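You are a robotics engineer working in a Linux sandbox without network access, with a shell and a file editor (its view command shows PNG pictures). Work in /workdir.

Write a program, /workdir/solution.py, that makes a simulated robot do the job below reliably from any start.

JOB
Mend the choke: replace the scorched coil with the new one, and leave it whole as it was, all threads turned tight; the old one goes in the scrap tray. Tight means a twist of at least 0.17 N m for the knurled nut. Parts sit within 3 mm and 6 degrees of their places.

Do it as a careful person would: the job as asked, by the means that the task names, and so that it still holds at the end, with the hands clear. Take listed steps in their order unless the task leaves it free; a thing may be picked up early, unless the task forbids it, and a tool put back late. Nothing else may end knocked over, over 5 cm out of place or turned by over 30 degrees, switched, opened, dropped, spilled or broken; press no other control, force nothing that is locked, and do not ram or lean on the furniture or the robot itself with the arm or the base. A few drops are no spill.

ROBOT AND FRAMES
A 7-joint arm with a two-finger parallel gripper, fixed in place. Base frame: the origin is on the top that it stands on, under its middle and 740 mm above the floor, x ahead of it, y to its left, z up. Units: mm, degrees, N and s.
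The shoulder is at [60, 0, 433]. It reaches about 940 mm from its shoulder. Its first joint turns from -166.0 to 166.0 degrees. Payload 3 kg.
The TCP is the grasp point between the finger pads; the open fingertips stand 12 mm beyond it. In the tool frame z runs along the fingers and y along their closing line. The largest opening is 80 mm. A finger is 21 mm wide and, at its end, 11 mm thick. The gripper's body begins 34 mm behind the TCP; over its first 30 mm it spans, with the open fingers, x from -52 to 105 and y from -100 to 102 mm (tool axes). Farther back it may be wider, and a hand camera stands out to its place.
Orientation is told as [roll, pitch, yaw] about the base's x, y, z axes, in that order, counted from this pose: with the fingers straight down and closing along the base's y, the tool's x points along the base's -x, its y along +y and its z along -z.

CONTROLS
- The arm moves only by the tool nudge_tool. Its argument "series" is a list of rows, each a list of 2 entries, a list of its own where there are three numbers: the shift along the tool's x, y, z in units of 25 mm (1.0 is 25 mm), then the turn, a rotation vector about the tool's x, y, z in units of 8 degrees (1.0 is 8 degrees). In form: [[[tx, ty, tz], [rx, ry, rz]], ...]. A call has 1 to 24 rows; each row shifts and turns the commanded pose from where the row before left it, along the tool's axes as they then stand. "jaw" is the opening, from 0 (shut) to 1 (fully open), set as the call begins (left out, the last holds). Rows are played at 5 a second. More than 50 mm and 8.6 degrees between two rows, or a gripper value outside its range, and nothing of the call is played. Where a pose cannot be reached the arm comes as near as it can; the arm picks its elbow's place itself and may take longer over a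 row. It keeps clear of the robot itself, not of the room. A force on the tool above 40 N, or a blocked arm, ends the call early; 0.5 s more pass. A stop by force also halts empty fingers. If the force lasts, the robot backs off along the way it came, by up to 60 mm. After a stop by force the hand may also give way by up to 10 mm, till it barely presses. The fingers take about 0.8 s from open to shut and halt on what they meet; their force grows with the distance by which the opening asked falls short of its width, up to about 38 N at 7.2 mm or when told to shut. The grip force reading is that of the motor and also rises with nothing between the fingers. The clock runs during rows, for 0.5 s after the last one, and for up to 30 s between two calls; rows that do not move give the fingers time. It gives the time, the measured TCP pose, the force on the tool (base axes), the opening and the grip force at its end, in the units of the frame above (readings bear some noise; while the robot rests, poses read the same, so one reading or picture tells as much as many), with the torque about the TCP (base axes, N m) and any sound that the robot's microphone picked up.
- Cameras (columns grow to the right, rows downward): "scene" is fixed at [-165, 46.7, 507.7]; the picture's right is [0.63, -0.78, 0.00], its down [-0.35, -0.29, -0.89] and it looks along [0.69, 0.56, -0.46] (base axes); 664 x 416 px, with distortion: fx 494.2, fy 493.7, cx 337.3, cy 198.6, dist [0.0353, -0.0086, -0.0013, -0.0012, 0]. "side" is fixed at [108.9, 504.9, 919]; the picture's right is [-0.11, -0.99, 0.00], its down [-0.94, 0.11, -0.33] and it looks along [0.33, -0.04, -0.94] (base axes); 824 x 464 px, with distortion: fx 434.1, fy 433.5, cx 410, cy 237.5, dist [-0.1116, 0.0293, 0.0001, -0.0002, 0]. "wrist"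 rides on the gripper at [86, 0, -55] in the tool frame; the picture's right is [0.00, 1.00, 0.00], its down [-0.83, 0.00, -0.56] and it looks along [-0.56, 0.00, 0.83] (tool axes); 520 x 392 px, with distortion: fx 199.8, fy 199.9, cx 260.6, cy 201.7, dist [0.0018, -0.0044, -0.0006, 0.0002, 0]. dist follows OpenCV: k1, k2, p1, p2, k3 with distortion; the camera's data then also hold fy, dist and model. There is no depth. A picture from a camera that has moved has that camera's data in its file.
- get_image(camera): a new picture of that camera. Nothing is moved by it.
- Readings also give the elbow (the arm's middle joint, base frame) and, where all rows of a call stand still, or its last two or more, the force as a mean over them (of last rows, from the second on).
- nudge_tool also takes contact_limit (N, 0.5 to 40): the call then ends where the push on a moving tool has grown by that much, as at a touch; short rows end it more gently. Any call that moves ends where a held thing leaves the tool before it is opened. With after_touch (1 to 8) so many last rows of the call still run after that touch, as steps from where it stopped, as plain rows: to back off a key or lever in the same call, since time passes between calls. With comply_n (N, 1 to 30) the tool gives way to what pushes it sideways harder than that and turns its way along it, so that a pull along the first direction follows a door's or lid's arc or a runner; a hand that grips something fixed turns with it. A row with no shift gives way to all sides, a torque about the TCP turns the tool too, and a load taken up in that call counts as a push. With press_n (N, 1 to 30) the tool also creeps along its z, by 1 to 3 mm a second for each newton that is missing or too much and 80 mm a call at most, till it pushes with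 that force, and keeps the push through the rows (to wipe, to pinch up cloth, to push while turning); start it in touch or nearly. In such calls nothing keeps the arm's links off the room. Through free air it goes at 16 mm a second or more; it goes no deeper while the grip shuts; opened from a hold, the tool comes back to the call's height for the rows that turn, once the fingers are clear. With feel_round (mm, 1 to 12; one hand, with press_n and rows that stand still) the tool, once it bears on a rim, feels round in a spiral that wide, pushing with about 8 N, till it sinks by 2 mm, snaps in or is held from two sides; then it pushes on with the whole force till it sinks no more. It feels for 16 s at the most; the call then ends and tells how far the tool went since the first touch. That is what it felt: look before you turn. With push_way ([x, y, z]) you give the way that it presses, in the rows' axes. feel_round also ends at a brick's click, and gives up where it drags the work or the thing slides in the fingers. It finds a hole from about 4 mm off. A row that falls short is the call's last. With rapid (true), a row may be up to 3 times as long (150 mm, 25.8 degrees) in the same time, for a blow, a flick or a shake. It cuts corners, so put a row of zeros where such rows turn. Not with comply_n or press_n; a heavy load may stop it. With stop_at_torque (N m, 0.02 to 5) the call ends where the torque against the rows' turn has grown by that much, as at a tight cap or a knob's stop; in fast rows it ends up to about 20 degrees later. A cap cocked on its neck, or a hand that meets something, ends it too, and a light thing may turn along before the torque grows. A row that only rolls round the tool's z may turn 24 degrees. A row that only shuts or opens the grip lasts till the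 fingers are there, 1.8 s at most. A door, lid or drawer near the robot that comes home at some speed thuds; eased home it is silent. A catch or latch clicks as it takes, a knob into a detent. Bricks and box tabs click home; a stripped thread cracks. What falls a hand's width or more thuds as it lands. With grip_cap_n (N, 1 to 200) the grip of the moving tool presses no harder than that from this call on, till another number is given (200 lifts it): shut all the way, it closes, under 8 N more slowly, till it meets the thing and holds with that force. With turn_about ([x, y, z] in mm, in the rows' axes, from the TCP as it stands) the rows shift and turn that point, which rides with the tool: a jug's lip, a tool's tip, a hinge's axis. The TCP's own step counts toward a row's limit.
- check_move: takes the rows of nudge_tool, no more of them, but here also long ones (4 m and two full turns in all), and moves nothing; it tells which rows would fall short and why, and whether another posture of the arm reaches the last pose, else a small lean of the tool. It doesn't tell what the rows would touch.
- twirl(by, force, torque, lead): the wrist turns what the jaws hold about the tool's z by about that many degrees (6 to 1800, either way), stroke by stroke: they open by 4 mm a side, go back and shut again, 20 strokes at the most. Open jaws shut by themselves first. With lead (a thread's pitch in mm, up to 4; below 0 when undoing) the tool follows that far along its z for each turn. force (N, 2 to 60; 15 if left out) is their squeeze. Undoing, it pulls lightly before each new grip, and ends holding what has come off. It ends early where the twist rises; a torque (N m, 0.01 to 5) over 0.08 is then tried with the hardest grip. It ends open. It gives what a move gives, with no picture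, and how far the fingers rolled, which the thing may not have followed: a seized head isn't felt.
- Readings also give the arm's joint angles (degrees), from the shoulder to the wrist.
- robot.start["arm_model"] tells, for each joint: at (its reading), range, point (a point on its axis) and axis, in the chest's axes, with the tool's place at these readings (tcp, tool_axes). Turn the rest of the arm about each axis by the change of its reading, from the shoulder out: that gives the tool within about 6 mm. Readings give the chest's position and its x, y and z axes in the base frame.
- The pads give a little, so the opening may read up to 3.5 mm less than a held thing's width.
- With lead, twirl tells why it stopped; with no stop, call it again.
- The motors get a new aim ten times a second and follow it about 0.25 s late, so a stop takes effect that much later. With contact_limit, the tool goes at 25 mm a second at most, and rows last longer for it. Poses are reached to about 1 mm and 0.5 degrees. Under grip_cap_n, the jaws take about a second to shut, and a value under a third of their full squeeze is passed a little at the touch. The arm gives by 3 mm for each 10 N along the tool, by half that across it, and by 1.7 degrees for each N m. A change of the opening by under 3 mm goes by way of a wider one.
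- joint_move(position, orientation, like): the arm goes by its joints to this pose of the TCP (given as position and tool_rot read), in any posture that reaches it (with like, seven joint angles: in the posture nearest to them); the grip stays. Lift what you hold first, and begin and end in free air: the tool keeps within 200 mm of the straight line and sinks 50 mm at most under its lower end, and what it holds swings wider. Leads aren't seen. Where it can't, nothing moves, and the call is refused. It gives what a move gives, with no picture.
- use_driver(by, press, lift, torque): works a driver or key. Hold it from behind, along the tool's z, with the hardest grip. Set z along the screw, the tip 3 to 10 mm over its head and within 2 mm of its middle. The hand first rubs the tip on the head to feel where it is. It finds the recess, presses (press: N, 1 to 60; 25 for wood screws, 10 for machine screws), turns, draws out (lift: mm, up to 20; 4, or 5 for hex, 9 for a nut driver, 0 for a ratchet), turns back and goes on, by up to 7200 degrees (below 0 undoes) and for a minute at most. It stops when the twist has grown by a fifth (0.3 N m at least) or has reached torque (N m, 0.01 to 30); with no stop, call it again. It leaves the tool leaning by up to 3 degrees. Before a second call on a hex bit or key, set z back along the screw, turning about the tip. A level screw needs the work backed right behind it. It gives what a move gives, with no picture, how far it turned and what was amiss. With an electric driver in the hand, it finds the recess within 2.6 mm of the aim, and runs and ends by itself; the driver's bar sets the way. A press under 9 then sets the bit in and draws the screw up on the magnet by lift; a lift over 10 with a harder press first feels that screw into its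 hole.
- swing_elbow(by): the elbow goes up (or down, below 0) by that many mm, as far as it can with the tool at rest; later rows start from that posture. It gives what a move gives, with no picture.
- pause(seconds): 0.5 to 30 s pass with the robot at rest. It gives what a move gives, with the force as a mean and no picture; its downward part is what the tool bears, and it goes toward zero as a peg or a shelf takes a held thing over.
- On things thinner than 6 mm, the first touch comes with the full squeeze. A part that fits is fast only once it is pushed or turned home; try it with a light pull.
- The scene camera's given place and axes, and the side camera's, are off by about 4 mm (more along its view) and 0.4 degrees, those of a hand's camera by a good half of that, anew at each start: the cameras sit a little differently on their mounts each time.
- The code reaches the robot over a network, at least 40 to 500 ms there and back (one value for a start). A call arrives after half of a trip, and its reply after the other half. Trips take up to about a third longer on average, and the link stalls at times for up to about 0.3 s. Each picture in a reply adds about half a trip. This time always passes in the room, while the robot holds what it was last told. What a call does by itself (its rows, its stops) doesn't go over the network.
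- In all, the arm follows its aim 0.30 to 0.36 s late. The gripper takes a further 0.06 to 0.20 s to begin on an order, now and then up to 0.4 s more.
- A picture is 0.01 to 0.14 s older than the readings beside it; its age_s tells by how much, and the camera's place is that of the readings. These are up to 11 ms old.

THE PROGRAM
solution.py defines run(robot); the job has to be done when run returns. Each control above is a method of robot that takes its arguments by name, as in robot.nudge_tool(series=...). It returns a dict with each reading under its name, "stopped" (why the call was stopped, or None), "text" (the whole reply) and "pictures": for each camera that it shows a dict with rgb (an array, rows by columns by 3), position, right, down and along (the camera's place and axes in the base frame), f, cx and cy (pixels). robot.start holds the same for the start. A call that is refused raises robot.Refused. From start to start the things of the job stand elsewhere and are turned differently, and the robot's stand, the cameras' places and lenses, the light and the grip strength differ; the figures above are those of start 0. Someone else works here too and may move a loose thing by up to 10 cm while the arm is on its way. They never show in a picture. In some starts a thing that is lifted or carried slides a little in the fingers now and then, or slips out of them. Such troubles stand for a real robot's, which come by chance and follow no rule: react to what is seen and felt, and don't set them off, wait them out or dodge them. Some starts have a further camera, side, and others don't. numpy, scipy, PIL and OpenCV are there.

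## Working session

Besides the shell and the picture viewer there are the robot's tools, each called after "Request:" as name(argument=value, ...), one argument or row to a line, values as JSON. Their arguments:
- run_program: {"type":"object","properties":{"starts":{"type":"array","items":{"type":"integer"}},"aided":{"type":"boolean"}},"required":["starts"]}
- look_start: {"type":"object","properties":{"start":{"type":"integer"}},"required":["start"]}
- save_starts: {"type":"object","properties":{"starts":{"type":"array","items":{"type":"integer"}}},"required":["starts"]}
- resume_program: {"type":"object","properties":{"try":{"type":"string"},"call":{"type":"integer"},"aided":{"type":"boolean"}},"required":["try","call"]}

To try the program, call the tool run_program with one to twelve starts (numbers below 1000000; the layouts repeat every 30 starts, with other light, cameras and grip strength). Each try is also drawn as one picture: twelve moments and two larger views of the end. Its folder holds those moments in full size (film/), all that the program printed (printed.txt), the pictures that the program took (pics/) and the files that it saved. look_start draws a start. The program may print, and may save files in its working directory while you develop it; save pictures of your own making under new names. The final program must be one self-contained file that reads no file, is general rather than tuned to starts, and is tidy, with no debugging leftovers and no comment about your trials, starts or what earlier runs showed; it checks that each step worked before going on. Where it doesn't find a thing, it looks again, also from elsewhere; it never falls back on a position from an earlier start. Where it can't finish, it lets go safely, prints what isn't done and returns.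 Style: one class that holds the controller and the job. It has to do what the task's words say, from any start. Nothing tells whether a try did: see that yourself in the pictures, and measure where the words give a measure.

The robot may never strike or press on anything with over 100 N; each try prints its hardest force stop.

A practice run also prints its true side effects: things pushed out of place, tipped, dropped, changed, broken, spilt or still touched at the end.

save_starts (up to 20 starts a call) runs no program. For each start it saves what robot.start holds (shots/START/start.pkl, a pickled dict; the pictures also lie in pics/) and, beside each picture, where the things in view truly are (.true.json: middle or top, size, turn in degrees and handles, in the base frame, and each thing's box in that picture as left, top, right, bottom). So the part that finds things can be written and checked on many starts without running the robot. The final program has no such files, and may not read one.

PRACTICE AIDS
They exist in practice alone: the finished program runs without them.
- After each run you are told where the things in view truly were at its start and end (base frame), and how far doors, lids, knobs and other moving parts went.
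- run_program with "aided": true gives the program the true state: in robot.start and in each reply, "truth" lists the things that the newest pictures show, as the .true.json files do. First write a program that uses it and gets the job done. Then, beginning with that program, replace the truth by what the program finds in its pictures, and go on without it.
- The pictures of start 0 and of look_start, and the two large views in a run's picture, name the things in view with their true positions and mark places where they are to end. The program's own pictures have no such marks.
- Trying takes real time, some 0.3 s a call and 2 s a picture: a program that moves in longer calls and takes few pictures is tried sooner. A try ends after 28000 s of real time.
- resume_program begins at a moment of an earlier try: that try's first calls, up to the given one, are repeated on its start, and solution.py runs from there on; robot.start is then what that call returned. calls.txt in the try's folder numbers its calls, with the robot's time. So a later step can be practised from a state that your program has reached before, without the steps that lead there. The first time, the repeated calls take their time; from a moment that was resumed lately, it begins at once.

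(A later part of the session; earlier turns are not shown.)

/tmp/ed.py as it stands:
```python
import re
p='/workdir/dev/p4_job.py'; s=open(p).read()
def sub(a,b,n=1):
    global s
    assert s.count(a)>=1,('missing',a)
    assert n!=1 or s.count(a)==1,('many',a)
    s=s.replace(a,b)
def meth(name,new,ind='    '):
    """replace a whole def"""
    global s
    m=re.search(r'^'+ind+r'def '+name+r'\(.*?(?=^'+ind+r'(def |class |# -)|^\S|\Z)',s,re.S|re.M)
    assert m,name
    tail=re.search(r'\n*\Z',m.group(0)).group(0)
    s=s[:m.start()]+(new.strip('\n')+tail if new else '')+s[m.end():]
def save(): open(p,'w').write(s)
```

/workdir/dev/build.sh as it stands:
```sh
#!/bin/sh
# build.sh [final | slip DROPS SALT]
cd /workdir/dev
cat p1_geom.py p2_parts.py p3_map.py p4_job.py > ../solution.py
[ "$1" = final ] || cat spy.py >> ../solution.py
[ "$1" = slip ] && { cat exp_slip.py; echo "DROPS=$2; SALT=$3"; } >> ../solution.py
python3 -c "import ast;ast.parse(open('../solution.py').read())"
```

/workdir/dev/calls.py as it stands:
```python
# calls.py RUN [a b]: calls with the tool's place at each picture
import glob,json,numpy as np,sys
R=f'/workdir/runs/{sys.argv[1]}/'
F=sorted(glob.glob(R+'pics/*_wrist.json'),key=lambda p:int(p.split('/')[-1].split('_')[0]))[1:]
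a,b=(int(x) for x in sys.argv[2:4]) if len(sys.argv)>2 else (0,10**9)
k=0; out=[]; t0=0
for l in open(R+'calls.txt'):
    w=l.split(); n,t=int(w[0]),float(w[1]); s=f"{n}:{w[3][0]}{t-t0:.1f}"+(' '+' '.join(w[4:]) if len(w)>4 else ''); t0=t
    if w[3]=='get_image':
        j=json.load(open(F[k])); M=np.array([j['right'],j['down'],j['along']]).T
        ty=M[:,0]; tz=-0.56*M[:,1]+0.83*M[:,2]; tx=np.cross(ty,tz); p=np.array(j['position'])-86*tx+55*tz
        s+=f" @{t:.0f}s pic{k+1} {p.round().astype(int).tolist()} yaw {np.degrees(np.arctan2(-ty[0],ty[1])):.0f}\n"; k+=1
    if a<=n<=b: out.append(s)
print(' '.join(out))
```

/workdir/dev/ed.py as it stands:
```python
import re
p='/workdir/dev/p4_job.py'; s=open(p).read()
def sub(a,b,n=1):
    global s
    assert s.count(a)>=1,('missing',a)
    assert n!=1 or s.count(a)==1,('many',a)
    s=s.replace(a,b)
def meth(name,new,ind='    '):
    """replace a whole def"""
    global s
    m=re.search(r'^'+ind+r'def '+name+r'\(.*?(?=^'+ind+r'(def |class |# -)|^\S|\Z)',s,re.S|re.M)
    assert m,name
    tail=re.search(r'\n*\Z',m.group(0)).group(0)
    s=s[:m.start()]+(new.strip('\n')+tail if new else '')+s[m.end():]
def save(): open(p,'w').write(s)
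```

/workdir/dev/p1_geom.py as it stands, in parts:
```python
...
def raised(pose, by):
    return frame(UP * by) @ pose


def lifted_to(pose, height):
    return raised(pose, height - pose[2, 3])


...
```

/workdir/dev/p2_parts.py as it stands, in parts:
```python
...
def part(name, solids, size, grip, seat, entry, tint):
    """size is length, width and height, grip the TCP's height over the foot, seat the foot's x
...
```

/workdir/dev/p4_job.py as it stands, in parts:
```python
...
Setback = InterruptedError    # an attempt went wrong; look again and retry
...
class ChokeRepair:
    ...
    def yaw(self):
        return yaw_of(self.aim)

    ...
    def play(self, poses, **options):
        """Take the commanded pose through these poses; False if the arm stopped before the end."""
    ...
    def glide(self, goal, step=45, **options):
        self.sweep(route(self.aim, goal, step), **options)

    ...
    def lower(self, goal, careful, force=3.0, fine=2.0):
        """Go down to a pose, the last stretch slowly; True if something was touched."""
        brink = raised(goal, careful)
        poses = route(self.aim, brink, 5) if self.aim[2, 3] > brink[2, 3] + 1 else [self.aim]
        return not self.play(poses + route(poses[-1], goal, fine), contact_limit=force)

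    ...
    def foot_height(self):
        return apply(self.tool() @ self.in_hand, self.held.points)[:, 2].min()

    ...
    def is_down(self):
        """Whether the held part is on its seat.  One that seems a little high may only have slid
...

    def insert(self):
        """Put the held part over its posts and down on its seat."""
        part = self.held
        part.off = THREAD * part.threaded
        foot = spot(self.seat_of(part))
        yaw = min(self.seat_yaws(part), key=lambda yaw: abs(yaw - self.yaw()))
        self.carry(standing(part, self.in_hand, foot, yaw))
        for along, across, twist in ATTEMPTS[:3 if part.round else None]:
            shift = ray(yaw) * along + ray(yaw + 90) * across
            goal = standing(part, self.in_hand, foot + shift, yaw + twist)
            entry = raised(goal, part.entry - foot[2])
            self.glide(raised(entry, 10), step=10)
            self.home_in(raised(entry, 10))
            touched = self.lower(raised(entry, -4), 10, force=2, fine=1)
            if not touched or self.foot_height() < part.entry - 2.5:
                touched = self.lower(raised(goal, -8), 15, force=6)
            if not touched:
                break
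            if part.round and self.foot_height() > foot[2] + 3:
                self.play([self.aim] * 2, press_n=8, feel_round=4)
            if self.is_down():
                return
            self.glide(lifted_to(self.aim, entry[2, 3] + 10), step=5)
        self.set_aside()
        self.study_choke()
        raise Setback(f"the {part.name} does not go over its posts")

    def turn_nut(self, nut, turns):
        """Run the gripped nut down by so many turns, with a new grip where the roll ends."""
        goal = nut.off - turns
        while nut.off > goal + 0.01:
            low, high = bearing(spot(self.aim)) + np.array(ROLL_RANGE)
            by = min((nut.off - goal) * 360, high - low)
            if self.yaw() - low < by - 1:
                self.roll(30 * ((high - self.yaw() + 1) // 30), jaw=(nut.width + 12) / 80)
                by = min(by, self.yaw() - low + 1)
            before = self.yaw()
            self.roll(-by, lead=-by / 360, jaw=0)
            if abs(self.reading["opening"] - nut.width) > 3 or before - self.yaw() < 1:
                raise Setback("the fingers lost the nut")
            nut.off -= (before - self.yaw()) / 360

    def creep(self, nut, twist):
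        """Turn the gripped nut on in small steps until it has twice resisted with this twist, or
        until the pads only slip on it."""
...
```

```bash
cd /workdir && grep -h "STOP" runs/048_start*/log.txt | sed 's/.*STOP//; s/[0-9.-]\+/N/g' | sort | uniq -c | sort -rn | cut -c1-400; grep -l -- "-9.1, 1.0, -0.1" runs/*/log.txt; f=$(grep -l -- "-9.1, 1.0, -0.1" runs/*/log.txt | head -1); grep -B3 -A16 -- "-9.1, 1.0, -0.1" $f | sed 's/  */ /g' | cut -c1-200; grep -B4 -A7 "feel_round" runs/048_start87/log.txt | head -14 | sed 's/  */ /g' | cut -c1-200
```

```text
     74  stopped in row N: the force on the tool changed by as much as was asked; the commanded pose now lies on the row's line, as far along as the tool got stopped in row N: the force on the tool changed by as much as was asked; the commanded pose now lies on the row's line, as far along as the tool got
      8  stopped in row N: it sank and bears again, or is held from two sides; the commanded pose is now the measured one the tool went since the first touch: [N, N, N] stopped in row N: it sank and bears again, or is held from two sides; the commanded pose is now the measured one
      1  stopped in row N: the held thing left the tool; the commanded pose is now the measured one stopped in row N: the held thing left the tool; the commanded pose is now the measured one
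runs/028_start52/log.txt
runs/048_start82/log.txt
 #283 636s n1 [595.6 546.6 137.9] 247.5 e [-0.1 1.8 0.1] [-0.1 -0.1 -0.1] F [ 0.2 -0.2 -0.2] T-0.02 op 23.6 j3 10 
 #284 637s n1 [595.9 545.1 137.7] 247.5 e [ 0.2 0.3 -0.1] [-0.1 -0.1 0.3] F [ 0.2 0. -0.7] T0.02 op 23.6 j3 10 contact_limit=5 
 #285 640s n12 [595.4 545. 127.1] 247.9 e [-0.3 0.2 3.3] [-0.2 -0. 0.4] F [ 0.3 0. -1.2] T-0.03 op 23.6 j3 10 contact_limit=2 STOP stopped in row 12: the force on the tool changed by as much as was as
 #286 658s n2 [585.9 545.8 121.9] 248.4 e [-9.5 0.8 -5.2] [ 0.6 -0. 0.5] F [0.5 1. 6.5] T-0.02 op 23.6 j3 12 press_n=8 feel_round=4 the tool went since the first touch: [-9.1, 1.0, -0.1]
 > is_down
 = True []
 > turn_nut knurled nut 5.70
 #287 662s n15 [584.4 545.7 120.8] -51.6 e [-1.5 -0.1 -0.3] [-0.1 -0.1 -0. ] F [2.8 4.7 0. ] T-0.02 op 23.6 j3 -36 jaw=0 
 #288 666s n14 [583.4 543.4 119.5] 248.4 e [-2.5 -2.4 -1.6] [-0.3 0.2 0.3] F [-0.9 0.1 0.3] T-0.02 op 36.4 j3 12 jaw=0.45 
 #289 670s n15 [582.8 543.6 118.7] -51.6 e [-3.1 -2.2 -1.5] [-0.2 0.2 -0.4] F [-5.9 -3.5 0.6] T0.06 op 23.7 j3 -35 jaw=0 
 #290 674s n14 [584.3 543. 118.7] 248.4 e [-1.6 -2.8 -1.5] [-0.4 0.1 0.2] F [-0.1 -0.4 -0.6] T-0.01 op 36.7 j3 13 jaw=0.45 
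 #291 679s n15 [582. 544.9 117.8] -51.6 e [-3.9 -0.9 -1.6] [-0.2 0.2 0.1] F [-1.9 2.4 0.6] T0.03 op 23.8 j3 -35 jaw=0 
 #292 683s n14 [584.7 543.4 118.1] 248.4 e [-1.2 -2.4 -1.3] [-0.3 0.2 0.2] F [ 0.2 -0.5 0.6] T0.01 op 36.6 j3 13 jaw=0.45 
 #293 687s n15 [581.5 545.4 117.2] -51.6 e [-4.4 -0.4 -1.4] [-0.1 0.2 -0. ] F [-5. 2.6 0.2] T0.03 op 23.4 j3 -35 jaw=0 
 #294 691s n14 [584.4 543.2 117.8] 248.4 e [-1.5 -2.6 -0.8] [-0.4 0.4 0.1] F [-0.9 1.3 -0.3] T0.02 op 36.7 j3 13 jaw=0.45 
 #295 695s n15 [581.9 545.1 116.6] -51.6 e [-4. -0.7 -1.1] [-0.1 0.2 0.2] F [-2.1 1.6 -0.1] T0.02 op 23.5 j3 -34 jaw=0 
 #296 699s n14 [584.7 543.9 116.8] 248.4 e [-1.2 -1.9 -0.9] [-0.3 0.1 0.1] F [-0.6 -0.5 -0.4] T0.02 op 36.6 j3 14 jaw=0.45 
 #297 703s n15 [581.7 545.5 115.4] -51.6 e [-4.2 -0.3 -1.5] [-0.1 0.3 0.1] F [-4.3 2.4 0. ] T0.03 op 23.4 j3 -33 jaw=0 
 #298 708s n14 [584. 543.6 115.3] 248.4 e [-1.9 -2.2 -1.6] [-0.5 0.3 0.2] F [-0.5 -0.5 0.2] T-0.01 op 36.5 j3 15 jaw=0.45 
 #299 711s n13 [582.6 545.8 114.8] -3.6 e [-3.3 0. -1.4] [-0.2 0.3 -0.1] F [-1.8 3.7 -0.5] T0.00 op 23.5 j3 -26 jaw=0 
 #192 455s n9 [243.1 312.8 110.3] 219.3 e [ 1.4 1.2 -1.7] [ 0.2 -0.2 -0.2] F [0.3 0.4 0.7] T0.02 op 32.4 j3 6 
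 #193 457s n3 [242.3 310.4 91.1] 219.3 e [ 0.6 -1.2 0.6] [ 0.2 -0.2 -0.2] F [ 0. 0. -0.4] T-0.04 op 32.4 j3 -1 
 #194 458s n1 [241. 312.2 90.9] 219.3 e [-0.7 0.6 0.4] [-0.2 -0. -0.1] F [-0.5 0.5 -0.4] T0.01 op 32.4 j3 1 contact_limit=5 
 #195 461s n12 [240.2 311.8 78.7] 219.1 e [-1.5 0.2 2.2] [-0.2 -0. -0.2] F [ 0.3 -0.5 -0.2] T0.00 op 32.4 j3 -3 contact_limit=2 STOP stopped in row 11: the force on the tool changed by as much as was 
 #196 480s n2 [241.3 310.4 69. ] 217.6 e [ 1.1 -1.4 -9.7] [ 1. -0.2 -1.5] F [0.9 0. 6.8] T-0.01 op 32.5 j3 -8 press_n=8 feel_round=4 the tool went since the first touch: [0.4, -1.2, -0.2]
 > is_down
 = True []
 #197 482s n2 [241.3 310.6 69. ] 217.6 e [0. 0.2 0. ] [ 0.1 -0.1 -0. ] F [-0. 0.2 0.1] T-0.03 op 46.5 j3 -8 jaw=0.58 
 #198 484s n3 [236.3 304.4 157. ] 217.6 e [-5. -6. -3.] [-0.8 0.4 -0. ] F [ 0.4 0.2 -0.2] T-0.02 op 46.5 j3 29 
 #199 look
 > on_seat spacer ring [view]
 = True [(0.89, 84), '151/154/132']
--
 > insert
```

```bash
cd /workdir; grep -h -A3 "^ *#.*contact_limit=2 STOP" runs/0[34]*_start*/log.txt | sed 's/  */ /g' | grep -v "^--" | grep "op 2[34]\.[0-9] " | cut -c1-170 | head -40
```

```text
 #314 768s n12 [496.8 508.7 125.3] 28.5 e [-0.4 0.3 3.4] [ 0. -0.2 0. ] F [ 0.1 -1.1 -1.4] T0.04 op 23.4 j3 9 contact_limit=2 STOP stopped in row 11: the force on the too
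 #315 770s n3 [496.9 508.8 136.5] 28.5 e [0.1 0.1 0.6] [ 0. 0. -0.1] F [-0.8 -0.6 -1.1] T-0.02 op 23.4 j3 9 
 #318 776s n12 [497.5 509.1 125.1] 28.4 e [0.3 0.7 3.2] [ 0. -0.2 -0.1] F [-0.8 0.2 -0.3] T0.03 op 23.4 j3 9 contact_limit=2 STOP stopped in row 12: the force on the tool
 #319 777s n3 [496.4 508.9 135.7] 28.4 e [-1.1 -0.2 -0.2] [0. 0. 0.] F [ 0.6 0.1 -0.8] T-0.01 op 23.4 j3 9 
 #361 929s n11 [ 75.9 690.6 125.9] 28.8 e [-0.4 0.6 3.4] [ 0. -0. -0.] F [-0.3 -0.5 -0.6] T0.03 op 23.3 j3 -23 contact_limit=2 STOP stopped in row 10: the force on the to
 #362 931s n3 [ 76.2 690.7 136.7] 28.8 e [0.3 0.1 0.2] [ 0. 0. -0.1] F [-0.6 0. -0.8] T-0.01 op 23.3 j3 -24 
 #378 966s n12 [ -2.9 646.1 126.6] 297.6 e [0.3 0. 2.9] [-0.2 0.1 0. ] F [-0.7 -0.5 -1.2] T-0.04 op 24.2 j3 28 contact_limit=2 STOP stopped in row 11: the force on the to
 #379 980s n2 [ -3.1 645.7 121.3] 296.8 e [-0.2 -0.4 -5.3] [ 0. -0. -0.8] F [0.8 0.2 6.7] T0.01 op 24.2 j3 29 press_n=8 feel_round=4 STOP stopped in row 2: it sank and be
 #345 739s n11 [381.5 -8.4 127.3] 200.4 e [-0.1 0.1 3.1] [ 0.2 -0.2 -0.1] F [ 1.1 -0.6 -0.9] T-0.01 op 23.4 j3 23 contact_limit=2 STOP stopped in row 10: the force on the
 #346 745s n2 [381.7 -8.7 122.3] 200.5 e [ 0.2 -0.3 -5. ] [0.1 0. 0.1] F [ 0.4 -1.3 6.5] T-0.01 op 23.4 j3 22 press_n=8 feel_round=4 STOP stopped in row 2: it sank and be
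 #374 824s n11 [537.2 122.8 127.4] 216.5 e [-0.1 -0.1 3. ] [0.1 0.1 0. ] F [ 0.2 0.7 -0.7] T0.02 op 23.8 j3 33 contact_limit=2 STOP stopped in row 11: the force on the to
 #375 831s n2 [536.9 123. 122.3] 216.0 e [-0.3 0.2 -5.1] [ 0. -0.2 -0.5] F [-0.4 0.3 6.9] T0.04 op 24.1 j3 32 press_n=8 feel_round=4 STOP stopped in row 2: it sank and be
 #223 493s n11 [496.9 384.8 124.9] 243.5 e [ 0.2 -0.4 0.8] [0. 0.3 0.1] F [ 1. -1.1 -0.4] T-0.05 op 23.3 j3 29 contact_limit=2 STOP stopped in row 11: the force on the to
 #224 494s n7 [496.9 384.8 124.9] 243.5 e [ 0.2 -0.4 10.8] [0. 0.3 0.1] F [ 0.8 1. -0.1] T0.00 op 23.3 j3 29 contact_limit=6 STOP stopped in row 5: the force on the tool 
 #254 579s n11 [697.3 424.1 126.5] 236.0 e [ 0.4 -0.8 3.1] [0.1 0.4 0.3] F [-0.3 0.1 -1.2] T-0.01 op 23.6 j3 27 contact_limit=2 STOP stopped in row 10: the force on the t
 #255 583s n2 [696.6 424.4 121.7] 235.9 e [-0.7 0.3 -4.8] [ 0. -0.1 -0.1] F [0. 1.4 6.2] T0.01 op 23.6 j3 27 press_n=8 feel_round=4 STOP stopped in row 2: it sank and bea
 #239 539s n11 [575. 430.5 123.5] 79.5 e [-0.1 -0.9 0.8] [ 0.1 -0. -0.2] F [ 0.5 0.8 -2.4] T-0.02 op 23.2 j3 -25 contact_limit=2 STOP stopped in row 11: the force on the 
 #240 541s n11 [575. 431.6 109.4] 80.1 e [-0.1 0.2 12.7] [0.1 0.1 0.4] F [-0.3 0. -0.8] T-0.05 op 23.2 j3 -24 contact_limit=6 STOP stopped in row 7: the force on the tool
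 #254 567s n11 [559.7 344. 124.8] 236.5 e [0.3 0.1 0.6] [-0.2 0.1 -0. ] F [ 0. 0.3 -0.4] T-0.01 op 23.6 j3 6 contact_limit=2 STOP stopped in row 11: the force on the tool
 #255 568s n7 [559.2 343.9 122.2] 236.5 e [-0.2 -0. 8. ] [-0.2 0.2 -0. ] F [-0.1 0.9 0.7] T0.00 op 23.6 j3 6 contact_limit=6 STOP stopped in row 5: the force on the tool 
 #285 658s n12 [595.9 544.2 127.5] 247.6 e [ 0.3 -0.3 2.8] [-0.1 0. 0.1] F [-0.4 0.4 -0.2] T0.00 op 23.8 j3 12 contact_limit=2 STOP stopped in row 10: the force on the to
 #286 670s n2 [586.7 545.7 122.7] 247.7 e [-9.2 1.5 -4.8] [ 0. -0.2 0.1] F [1.1 1.1 6.5] T0.00 op 23.8 j3 13 press_n=8 feel_round=4 the tool went since the first touch: [
 #321 748s n12 [620.6 544.7 127.4] 246.2 e [1.3 0.4 2.9] [-0.3 0.1 -0. ] F [0. 0.2 0.4] T0.02 op 24.0 j3 9 contact_limit=2 STOP stopped in row 12: the force on the tool c
 #322 754s n2 [618. 543.9 121.6] 246.2 e [-2.6 -0.8 -5.8] [ 0.3 -0.3 0. ] F [-0.5 -0.9 6.6] T-0.02 op 24.0 j3 9 press_n=8 feel_round=4 STOP stopped in row 2: it sank and 
 #300 652s n11 [660.5 465.1 128.8] 239.6 e [1.6 0.4 4.1] [ 0. 0. -0.2] F [0.1 0.8 0.2] T0.01 op 23.5 j3 19 contact_limit=2 STOP stopped in row 9: the force on the tool ch
 #301 656s n2 [658.7 464. 122.9] 239.6 e [-1.8 -1.1 -5.9] [-0.2 0.1 0. ] F [-1.2 -1.4 5.8] T-0.03 op 23.5 j3 19 press_n=8 feel_round=4 STOP stopped in row 2: it sank and 
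 #330 739s n12 [460.2 515. 128.1] 254.3 e [-1.2 -0.4 4. ] [0.3 0. 0.2] F [ 0.2 -0.2 0.7] T-0.01 op 23.8 j3 29 contact_limit=2 STOP stopped in row 10: the force on the too
 #331 745s n2 [461.4 514.8 122.3] 252.0 e [ 1.2 -0.2 -5.8] [-0.2 -0.2 -2.3] F [ 1.3 -0.5 6.5] T-0.11 op 23.6 j3 28 press_n=8 feel_round=4 STOP stopped in row 2: it sank a
 #223 482s n11 [528.5 334.9 128. ] 237.9 e [0.6 0.6 3.9] [-0. 0.1 0.3] F [-0.5 -0.4 0. ] T-0.02 op 23.8 j3 10 contact_limit=2 STOP stopped in row 9: the force on the tool
 #224 485s n2 [527.6 333.5 122.3] 237.9 e [-0.9 -1.4 -5.7] [ 0.1 -0.1 0. ] F [-2.5 -1.8 5.9] T0.00 op 23.8 j3 10 press_n=8 feel_round=4 STOP stopped in row 2: it sank and
 #252 566s n12 [563.4 535.2 127.8] 248.8 e [0.2 0.5 3.4] [0.1 0.1 0. ] F [-0.4 -1.6 -0.4] T-0.02 op 23.5 j3 9 contact_limit=2 STOP stopped in row 11: the force on the too
 #253 568s n2 [563. 534.6 122.3] 248.7 e [-0.4 -0.6 -5.5] [ 0.2 -0.2 -0.1] F [-1.5 -2.1 5.4] T0.01 op 23.5 j3 10 press_n=8 feel_round=4 STOP stopped in row 2: it sank and
 #271 643s n11 [139.8 303.4 128.4] 277.5 e [-0. -0.1 3. ] [-0. 0.2 0.2] F [-0.3 -2.1 -1.4] T0.03 op 24.1 j3 11 contact_limit=2 STOP stopped in row 10: the force on the to
 #272 650s n2 [140.1 302.8 123.4] 277.0 e [ 0.3 -0.6 -5. ] [ 0.4 -0.2 -0.5] F [ 0.3 -1.2 6.3] T0.02 op 24.1 j3 7 press_n=8 feel_round=4 STOP stopped in row 2: it sank and
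 #300 737s n11 [342.5 319.6 128.2] 250.4 e [-0.8 0.4 2.7] [-0.1 -0.2 0. ] F [ 0.9 -0.9 -0.4] T0.03 op 23.6 j3 25 contact_limit=2 STOP stopped in row 11: the force on the 
 #301 744s n2 [343.1 319.4 123.4] 250.7 e [ 0.6 -0.2 -4.8] [0.2 0. 0.3] F [1.1 0.1 6.8] T0.00 op 23.6 j3 24 press_n=8 feel_round=4 STOP stopped in row 2: it sank and bear
```

```bash
cd /workdir && grep -H "STOP" runs/0[2-4]*_start*/log.txt | grep -v "changed by as much as was asked\|it sank and bears" | sed 's/  */ /g; s/runs.//; s/.log.txt//' | sed 's/e \[[^]]*\] \[[^]]*\]//' | cut -c1-210 | head -60
```

```text
020_start16: #330 806s n2 [391.4 455.1 12.4] 57.8  F [-0.6 -0.2 3.5] T0.00 op 23.1 j3 -1 jaw=0.00 STOP stopped in row 1: the force on the tool passed its limit at 40 N (the readings are from after the stop); th
020_start18: #174 475s n15 [685. 4.1 328.2] 76.4  F [-2.3 1.8 -2. ] T0.05 op 41.9 j3 -54 STOP stopped in row 15: the force on the tool passed its limit at 40 N (the readings are from after the stop); the comman
020_start18: #175 477s n17 [685. 4.8 310.2] 76.4  F [-0.2 -0.2 -2.7] T0.01 op 41.9 j3 -52 STOP stopped in row 3: the force on the tool passed its limit at 40 N (the readings are from after the stop); the comman
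020_start18: #176 478s n15 [685.2 5.2 256.5] 76.5  F [ 0.1 -0.8 -2.1] T-0.01 op 41.9 j3 -49 STOP stopped in row 4: the force on the tool passed its limit at 40 N (the readings are from after the stop); the comm
020_start18: #177 479s n12 [687.2 7.5 236.4] 76.7  F [-0.4 -0.6 -0.7] T0.03 op 41.9 j3 -47 STOP stopped in row 3: the force on the tool passed its limit at 40 N (the readings are from after the stop); the comma
020_start18: #178 481s n11 [688.7 9.2 225.8] 77.1  F [-2.2 0.7 -1.1] T0.08 op 41.9 j3 -45 STOP stopped in row 3: the force on the tool passed its limit at 52 N (the readings are from after the stop); the comman
020_start18: #179 482s n10 [690.6 11.3 218.3] 76.8  F [-1.7 0.5 -1. ] T0.10 op 41.9 j3 -44 STOP stopped in row 3: the force on the tool passed its limit at 40 N (the readings are from after the stop); the comma
020_start18: #180 483s n10 [693.4 13.7 212. ] 77.0  F [ 0. 0.9 -2.7] T-0.06 op 41.9 j3 -44 STOP stopped in row 3: the force on the tool passed its limit at 40 N (the readings are from after the stop); the comma
020_start18: #181 485s n10 [693.7 14.5 161.5] 76.8  F [-0.6 0.3 -2.4] T0.01 op 41.9 j3 -40 STOP stopped in row 4: the force on the tool passed its limit at 40 N (the readings are from after the stop); the comma
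020_start18: #183 487s n7 [700.1 17.6 151. ] 75.9  F [-0.6 0.4 -2.5] T-0.01 op 41.9 j3 -40 STOP stopped in row 3: the arm was blocked (hand on something outside); the commanded pose is now the measured one the 
020_start18: #185 491s n7 [697. 6.8 123.2] 79.8  F [-2.4 2.9 -4.4] T0.11 op 41.9 j3 -40 STOP stopped in row 7: the force on the tool passed its limit at 56 N (the readings are from after the stop); the commande
020_start18: #187 494s n7 [696.7 7.1 134.3] 78.9  F [-3.2 1.7 -4.8] T0.08 op 41.9 j3 -41 STOP stopped in row 4: the force on the tool passed its limit at 40 N (the readings are from after the stop); the command
020_start18: #189 497s n7 [701.3 5.1 134.1] 78.8  F [-11.4 7.4 -9.3] T0.55 op 41.9 j3 -42 STOP stopped in row 6: the arm was blocked (hand on something outside); the commanded pose is now the measured one the w
020_start18: #191 500s n7 [708.5 6.8 142.4] 78.7  F [-10. 8.1 -8.3] T0.68 op 41.9 j3 -43 STOP stopped in row 4: the arm was blocked (hand on something outside); the commanded pose is now the measured one the wr
020_start18: #193 503s n6 [712.6 6.8 150.3] 78.3  F [-7.2 4.6 -7. ] T0.37 op 41.9 j3 -44 STOP stopped in row 3: the force on the tool passed its limit at 40 N (the readings are from after the stop); the command
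020_start18: #195 505s n6 [713.6 7.9 157. ] 77.7  F [-3.1 1.9 -3.4] T0.15 op 41.9 j3 -44 STOP stopped in row 2: the force on the tool passed its limit at 40 N (the readings are from after the stop); the command
020_start18: #197 508s n6 [714.6 8.6 159.7] 77.6  F [-0.2 0.6 -2.8] T0.02 op 41.9 j3 -44 STOP stopped in row 2: the force on the tool passed its limit at 40 N (the readings are from after the stop); the command
020_start18: #199 510s n6 [719.5 10.6 152.2] 76.9  F [-10.8 7.2 -9.3] T0.47 op 41.9 j3 -44 STOP stopped in row 3: the force on the tool passed its limit at 48 N (the readings are from after the stop); the comma
020_start18: #201 512s n6 [723.4 12.8 157.8] 76.3  F [-5.9 4.3 -3.5] T0.31 op 41.9 j3 -45 STOP stopped in row 3: the force on the tool passed its limit at 40 N (the readings are from after the stop); the comman
020_start18: #203 515s n6 [727.4 12.9 157.4] 76.0  F [-7.4 5. -6.8] T0.38 op 41.9 j3 -46 STOP stopped in row 3: the force on the tool passed its limit at 40 N (the readings are from after the stop); the command
020_start18: #205 518s n6 [726.8 10.8 157.2] 76.2  F [-13.8 8.3 -10.1] T0.68 op 41.9 j3 -46 STOP stopped in row 4: the force on the tool passed its limit at 40 N (the readings are from after the stop); the comm
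020_start18: #207 520s n6 [730.8 10. 162.7] 75.4  F [-10. 8.1 -9. ] T0.54 op 41.9 j3 -47 STOP stopped in row 3: the force on the tool passed its limit at 40 N (the readings are from after the stop); the command
020_start18: #209 522s n6 [733.9 8.4 166.6] 75.3  F [-10.6 7.9 -10. ] T0.50 op 41.9 j3 -49 STOP stopped in row 3: the arm was blocked (hand on something outside); the commanded pose is now the measured one the 
020_start18: #210 524s n6 [738.3 4.9 174.1] 74.9  F [-5.7 6.5 -8.8] T0.47 op 41.9 j3 -51 STOP stopped in row 3: the arm was blocked (hand on something outside); the commanded pose is now the measured one the wr
020_start18: #211 525s n7 [742.1 3.6 177.5] 73.8  F [-5.9 4.6 -2.9] T0.31 op 41.9 j3 -53 STOP stopped in row 3: the force on the tool passed its limit at 40 N (the readings are from after the stop); the command
020_start18: #212 526s n7 [747. 4.2 180.5] 72.7  F [-8. 4.7 -5.3] T0.30 op 41.9 j3 -54 STOP stopped in row 3: the arm was blocked (hand on something outside); the commanded pose is now the measured one the wris
020_start18: #213 527s n7 [750.6 0.6 193.8] 72.0  F [-17.5 9. 8. ] T0.73 op 41.9 j3 -57 STOP stopped in row 1: the arm was blocked (hand on something outside); the commanded pose is now the measured one the wri
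020_start18: #214 528s n7 [756.5 -0. 200.2] 70.5  F [-2.1 1.9 -4.1] T0.04 op 41.9 j3 -59 STOP stopped in row 2: the arm was blocked (hand on something outside); the commanded pose is now the measured one the wr
020_start18: #215 530s n9 [761.7 1.5 202.4] 69.1  F [ -5.7 8.4 -12.6] T0.07 op 41.9 j3 -60 STOP stopped in row 3: the arm was blocked (hand on something outside); the commanded pose is now the measured one the 
020_start18: #216 531s n9 [762.5 1.8 203.5] 67.6  F [ -7.8 8.9 -13.1] T0.12 op 41.9 j3 -60 STOP stopped in row 2: the arm was blocked (hand on something outside); the commanded pose is now the measured one the 
020_start18: #217 532s n9 [762.7 2. 205.2] 66.5  F [ -6.4 8.1 -11.5] T0.09 op 41.9 j3 -60 STOP stopped in row 2: the arm was blocked (hand on something outside); the commanded pose is now the measured one the w
020_start18: #218 533s n9 [763.1 2.2 207.2] 65.2  F [ -5.9 7. -12.2] T0.03 op 41.9 j3 -61 STOP stopped in row 2: the arm was blocked (hand on something outside); the commanded pose is now the measured one the w
020_start18: #219 534s n9 [763.6 2. 208.9] 63.6  F [ -6.1 7.9 -11.9] T0.05 op 41.9 j3 -62 STOP stopped in row 2: the arm was blocked (hand on something outside); the commanded pose is now the measured one the w
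020_start18: #220 536s n9 [763.9 1.9 211.1] 62.2  F [ -6.2 8.8 -12.2] T0.05 op 41.9 j3 -62 STOP stopped in row 2: the arm was blocked (hand on something outside); the commanded pose is now the measured one the 
020_start18: #221 537s n9 [764.2 2. 213.7] 60.8  F [ -5.1 8.3 -11.7] T0.04 op 41.9 j3 -63 STOP stopped in row 2: the arm was blocked (hand on something outside); the commanded pose is now the measured one the w
020_start18: #222 538s n9 [764.7 1.8 215.4] 59.6  F [ -5.8 6.9 -10.6] T0.08 op 41.9 j3 -63 STOP stopped in row 2: the arm was blocked (hand on something outside); the commanded pose is now the measured one the 
020_start18: #223 539s n9 [764.7 1.4 217.3] 59.1  F [ -5.2 7.2 -10.8] T0.20 op 41.9 j3 -64 STOP stopped in row 2: the arm was blocked (hand on something outside); the commanded pose is now the measured one the 
020_start18: #224 540s n9 [764.6 1.5 219.6] 57.9  F [-5.9 6. -6.7] T0.11 op 41.9 j3 -64 STOP stopped in row 2: the arm was blocked (hand on something outside); the commanded pose is now the measured one the wri
020_start18: #225 542s n9 [764.7 1.3 220.3] 56.8  F [-6.8 6.5 -5.1] T0.06 op 41.9 j3 -65 STOP stopped in row 2: the arm was blocked (hand on something outside); the commanded pose is now the measured one the wr
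020_start21: #74 209s n15 [480.9 396.1 140.9] 181.0  F [0. 0.8 0.1] T0.07 op 0.2 j3 12 STOP stopped in row 11: the held thing left the tool; the commanded pose is now the measured one stopped in row 11: the hel
020_start26: #203 522s n14 [288.9 240.4 14.8] 80.2  F [-2.9 -2.7 0.3] T-0.04 op 25.8 j3 25 STOP stopped in row 1: the force on the tool passed its limit at 40 N (the readings are from after the stop); the comma
020_start26: #204 523s n6 [290.1 241.2 14. ] 80.2  F [ 0.8 -0.7 -0.4] T0.01 op 25.8 j3 25 STOP stopped in row 2: the force on the tool passed its limit at 40 N (the readings are from after the stop); the comman
020_start26: #253 642s n9 [483. 441.3 137.2] 67.8  F [-0.7 -0.9 -0.3] T-0.06 op 0.0 j3 -30 STOP stopped in row 9: the held thing left the tool; the commanded pose is now the measured one stops so far: 2, the ha
020_start28: #171 491s n16 [497.4 308.5 141.5] 23.4  F [-0.7 -0.5 -3. ] T0.04 op 25.6 j3 -21 STOP stopped in row 4: the force on the tool passed its limit at 40 N (the readings are from after the stop); the com
020_start28: #173 493s n15 [497.5 312.4 140.8] 23.5  F [-0.4 0.5 -4.3] T0.01 op 25.6 j3 -20 STOP stopped in row 3: the force on the tool passed its limit at 40 N (the readings are from after the stop); the comm
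020_start28: #181 507s n14 [476.6 277.8 89.4] 23.4  F [-0.4 -0.3 -0.4] T-0.01 op 0.1 j3 -14 STOP stopped in row 4: the held thing left the tool; the commanded pose is now the measured one out of reach, approach
020_start28: #202 570s n9 [528.2 291.4 28.2] -29.9  F [ 0. -0.8 0.6] T0.01 op 0.0 j3 -20 press_n=10 push_way=[0.26,-0.00,0.97] STOP stopped in row 4: the force on the tool passed its limit at 40 N (the readings
020_start28: #223 633s n9 [525. 279. 29.6] 135.4  F [0.1 0.1 0.3] T-0.01 op 7.8 j3 -17 press_n=10 push_way=[-0.50,-0.00,0.87] STOP stopped in row 3: the force on the tool passed its limit at 40 N (the readings 
020_start28: #244 697s n9 [527.7 282.2 29.7] 104.9  F [0.8 0.4 1.9] T-0.03 op 0.1 j3 -19 press_n=10 push_way=[-0.50,-0.00,0.86] STOP stopped in row 4: the force on the tool passed its limit at 40 N (the reading
020_start28: #266 763s n8 [519.3 287.3 29.6] 164.9  F [-0.9 0.4 2.2] T0.00 op 0.0 j3 -39 press_n=10 push_way=[-0.50,-0.00,0.87] STOP stopped in row 5: the force on the tool passed its limit at 40 N (the reading
020_start28: #286 824s n6 [516.9 287.9 26.4] -30.2  F [ 0.7 -0.3 1. ] T-0.01 op 3.6 j3 -22 press_n=10 push_way=[-0.00,-0.00,1.00] STOP stopped in row 3: the force on the tool passed its limit at 40 N (the readi
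020_start28: #306 885s n6 [538.2 288.7 29.5] 135.2  F [-0.1 1.6 0.4] T0.00 op 0.2 j3 -30 press_n=10 push_way=[-0.50,0.00,0.87] STOP stopped in row 3: the force on the tool passed its limit at 40 N (the readings
020_start28: #327 948s n4 [537.1 286.9 30. ] 104.7  F [-1.3 -0.6 -0.7] T0.04 op 0.0 j3 -28 press_n=10 push_way=[-0.50,0.00,0.87] STOP stopped in row 2: the force on the tool passed its limit at 40 N (the readin
020_start28: #367 1072s n3 [510.1 280. 29.7] 164.8  F [-0.7 -0.3 1.3] T-0.03 op 0.3 j3 -36 press_n=10 push_way=[-0.50,-0.00,0.87] STOP stopped in row 2: the force on the tool passed its limit at 40 N (the readi
020_start28: #388 1133s n3 [552.3 295.5 29.8] 104.7  F [-0.5 -0.6 0. ] T0.01 op 0.3 j3 -28 press_n=10 push_way=[-0.50,0.00,0.87] STOP stopped in row 3: the force on the tool passed its limit at 40 N (the readin
020_start28: #409 1197s n2 [551.2 297.2 29.6] 135.1  F [1.2 0.3 0.9] T0.03 op 0.1 j3 -33 press_n=10 push_way=[-0.50,-0.00,0.87] STOP stopped in row 2: the force on the tool passed its limit at 40 N (the reading
020_start29: #225 538s n11 [484.8 396.4 110.9] -26.4  F [-0.3 0.1 -0.5] T-0.03 op 0.1 j3 -22 STOP stopped in row 8: the held thing left the tool; the commanded pose is now the measured one stopped in row 8: the
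023_start1: #265 790s n5 [561.2 459.9 25.9] 120.2  F [0. 0.7 1. ] T0.00 op 0.0 j3 6 press_n=10 push_way=[-0.00,-0.00,1.00] STOP stopped in row 3: the force on the tool passed its limit at 40 N (the readings are
023_start1: #366 1104s n4 [488.7 413.6 26. ] 120.0  F [0. 0. 0.3] T0.03 op 0.0 j3 8 press_n=10 push_way=[-0.00,-0.00,1.00] STOP stopped in row 4: the force on the tool passed its limit at 40 N (the readings are
023_start1: #561 1620s n19 [552.2 280. 22. ] 174.6  F [0.1 0.2 0.2] T0.04 op 39.5 j3 5 contact_limit=5 STOP stopped in row 18: the force on the tool passed its limit at 40 N (the readings are from after the sto
```

```bash
cd /workdir && grep -H "STOP" runs/0{24,25,26,27,28,29,3?,4?}_start*/log.txt 2>/dev/null | grep -v "changed by as much as was asked\|it sank and bears\|held thing left" | sed 's/  */ /g; s/runs.//; s/.log.txt//' | sed 's/e \[[^]]*\] \[[^]]*\]//; s/stopped in row//; s/the force on the tool passed its limit//; s/(the readings.*//' | cut -c1-170 | head -40
cat > /tmp/e2.py <<'EOF'
exec(open('/workdir/dev/ed.py').read())
sub('''            if not touched or self.foot_height() < part.entry - 2.5:
                touched = self.lower(raised(goal, -8), 15, force=6)
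            if not touched:
                break
            if part.round and self.foot_height() > foot[2] + 3:
                self.play([self.aim] * 2, press_n=8, feel_round=4)
            if self.is_down():
                return
            self.glide(lifted_to(self.aim, entry[2, 3] + 10), step=5)
''','''            if not touched or part.round or self.foot_height() < part.entry - 2.5:
                touched = self.lower(raised(goal, -8), 15, force=6)
            if touched and part.round and self.foot_height() > foot[2] + 3:
                touched = self.feel_for_post()
            if touched and self.is_down():
                return
            self.glide(lifted_to(self.aim, entry[2, 3] + 10), step=5)
            if not touched:
                break
''')
sub('''    def insert(self):''','''    def feel_for_post(self):
        """Let the held part feel round for its post.  Feeling that finds no end may have dragged
        the choke aside; that is False for a nut, which cannot be turned off its middle."""
        self.play([self.aim] * 2, press_n=8, feel_round=4)
        return bool(self.reading["stopped"]) or not self.held.threaded

    def insert(self):''')
sub('''            nut.off -= (before - self.yaw()) / 360
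''','''            nut.off -= (before - self.yaw()) / 360
            if self.reading["stopped"]:
                raise Setback("the nut does not run freely")
''')
save()
EOF
python3 /tmp/e2.py
```

```text
024_start15: #562 1487s n16 [581.7 434.3 93.2] 223.9  F [-1.2 0. 0.6] T0.02 op 24.0 j3 5 STOP  10:  at 40 N 
024_start15: #585 1540s n13 [610.1 460.5 93.5] 43.5  F [-2.2 0.2 -0.5] T-0.01 op 23.5 j3 -23 STOP  13:  at 40 N 
029_start34: #70 150s n10 [380.8 -8.7 139.4] 200.6  F [ 0.8 0.1 -0.1] T0.04 op 0.0 j3 5 STOP  3:  at 40 N 
029_start42: #49 83s n7 [ 86.1 702.2 93.3] 220.2  F [ 0.7 -0.2 0.2] T0.10 op 23.8 j3 -28 STOP  3:  at 40 N 
```

```bash
cd /workdir && grep -B5 -A3 "^ *#70 150s" runs/029_start34/log.txt | sed 's/  */ /g' | cut -c1-190; echo; grep -B5 -A3 "^ *#49 83s" runs/029_start42/log.txt | sed 's/  */ /g' | cut -c1-190; python3 dev/calls.py 044_start87 255 312 | fold -w 200; sed -n 1,3p runs/044_start87/calls.txt; ls runs/044_start87/film
```

```text
 #66 146s n15 [379.6 -8.8 122.9] 200.4 e [-0.5 0.2 0.4] [-0. 0.1 0.3] F [-0.4 -1.3 -0.4] T0.01 op 23.6 j3 -2 jaw=0 
 #67 147s n2 [380. -8.6 127.9] 200.4 e [-0.1 0.4 0.4] [ 0. -0. 0.2] F [-0.9 -0.5 -0.3] T0.04 op 23.6 j3 -1 
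 #68 148s n3 [379.9 -8.6 128. ] 200.4 e [-0.2 0.4 0.5] [-0. 0.1 0.2] F [-0. -0.1 -0.6] T-0.01 op 23.6 j3 -1 
 #69 149s n2 [379.9 -9.1 137.8] 200.4 e [-0.2 -0.1 0.3] [-0. 0.1 0.2] F [-0.7 0.2 0.2] T-0.01 op 23.6 j3 3 
 > set_aside
 #70 150s n10 [380.8 -8.7 139.4] 200.6 e [ 90.8 -168.7 81.9] [ 0.2 0.1 15.2] F [ 0.8 0.1 -0.1] T0.04 op 0.0 j3 5 STOP stopped in row 3: the force on the tool passed its limit at 40 N (the re
 !! InterruptedError the knurled nut slipped out of the fingers
> back_off
 #71 152s n2 [380.7 -8.6 139.2] 200.6 e [-0.1 0.1 -0.2] [-0.3 -0.3 0. ] F [-0.1 0. -0.1] T-0.01 op 39.8 j3 2 jaw=0.50 stops so far: 1, the hardest at 40 N

 > search_choke [view] [ 85.3 701.3 0. ] 125
 = <[ 85.4 701.5 0. ] 40.1> ERR [ 0.4 -0.5 -0.5] yaw 0.1 tilt 0 [(0.62, 665), (0.62, 665), (0.44, 683), (0.44, 588)]
 #46 78s n2 [ 85.4 700.9 123. ] 220.2 e [ 0.1 -0.4 -1. ] [-0. -0. -0.2] F [-1.2 0.1 0.2] T0.00 op 43.7 j3 -30 
 #47 80s n7 [ 85.3 702.5 92.6] 220.2 e [ 0. 1.2 -1.4] [ 0.1 0.1 -0.2] F [-0.1 -0.2 -0.5] T0.00 op 43.7 j3 -28 contact_limit=6 
 #48 82s n2 [ 85.7 702.1 92.6] 220.2 e [ 0.4 0.8 -1.4] [-0. -0. -0.1] F [ 0.6 -1.1 0.5] T0.06 op 25.8 j3 -28 jaw=0.00 
 #49 83s n7 [ 86.1 702.2 93.3] 220.2 e [21.3 8.8 -9.7] [-0.1 -0.1 0. ] F [ 0.7 -0.2 0.2] T0.10 op 23.8 j3 -28 STOP stopped in row 3: the force on the tool passed its limit at 40 N (the readi
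 #50 84s n1 [ 86.1 702.2 93.3] 220.2 e [-0. -0. -0.7] [ 0.1 0.1 -0. ] F [ 0.9 0.2 -1.4] T0.11 op 23.8 j3 -28 stops so far: 1, the hardest at 40 N
 #51 86s n2 [ 86.2 702.3 94.3] 220.2 e [0.1 0.1 0.3] [ 0.1 0.1 -0. ] F [ 0.3 0.3 -0.5] T0.01 op 43.5 j3 -28 jaw=0.55 stops so far: 1, the hardest at 40 N
 #52 87s n2 [ 88.2 701.4 163. ] 220.2 e [ 2.1 -0.8 3. ] [ 0. 0. -0.] F [-0.5 0.4 0.6] T0.04 op 43.5 j3 -31 stops so far: 1, the hardest at 40 N
255:n1.2 256:n2.8 257:n6.4 258:n4.0 259:n5.0 260:n4.3 261:n4.0 262:n4.1 263:n4.9 264:n4.1 265:n3.9 266:n4.4 267:n4.3 268:n4.1 269:n4.8 270:n3.9 271:n1.4 272:n1.5 273:n1.4 274:n1.9 275:n1.9 276:n2.3 27
7:n2.4 278:n1.2 279:g0.3 @670s pic38 [399, 431, 100] yaw 176
 280:n5.1 281:n1.0 282:n1.1 283:n1.8 284:n1.9 285:n3.4 286:n1.2 287:n2.6 288:n5.1 289:n3.9 290:n4.2 291:n4.1 292:n4.3 293:n4.1 294:n4.2 295:n4.1 296:n3.9 297:n4.1 298:n3.9 299:n4.1 300:n4.6 301:n3.8 3
02:n1.4 303:n1.5 304:n1.3 305:n1.5 306:n1.2 307:n3.2 308:n1.1 309:g0.4 @758s pic39 [338, 319, 161] yaw -109
 310:n2.6 311:n1.6 312:g0.3 @762s pic40 [239, 311, 329] yaw -109

1 1.1 s nudge_tool
2 3.7 s joint_move
3 4.9 s nudge_tool
00_0s.png
01_48s.png
02_73s.png
03_123s.png
04_157s.png
05_223s.png
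06_280s.png
07_398s.png
08_499s.png
09_688s.png
10_807s.png
11_939s.png
```

```bash
cd /workdir && dev/build.sh slip 2 5 && tail -2 solution.py
```

```text
ChokeRepair.carry=_c
DROPS=2; SALT=5
```

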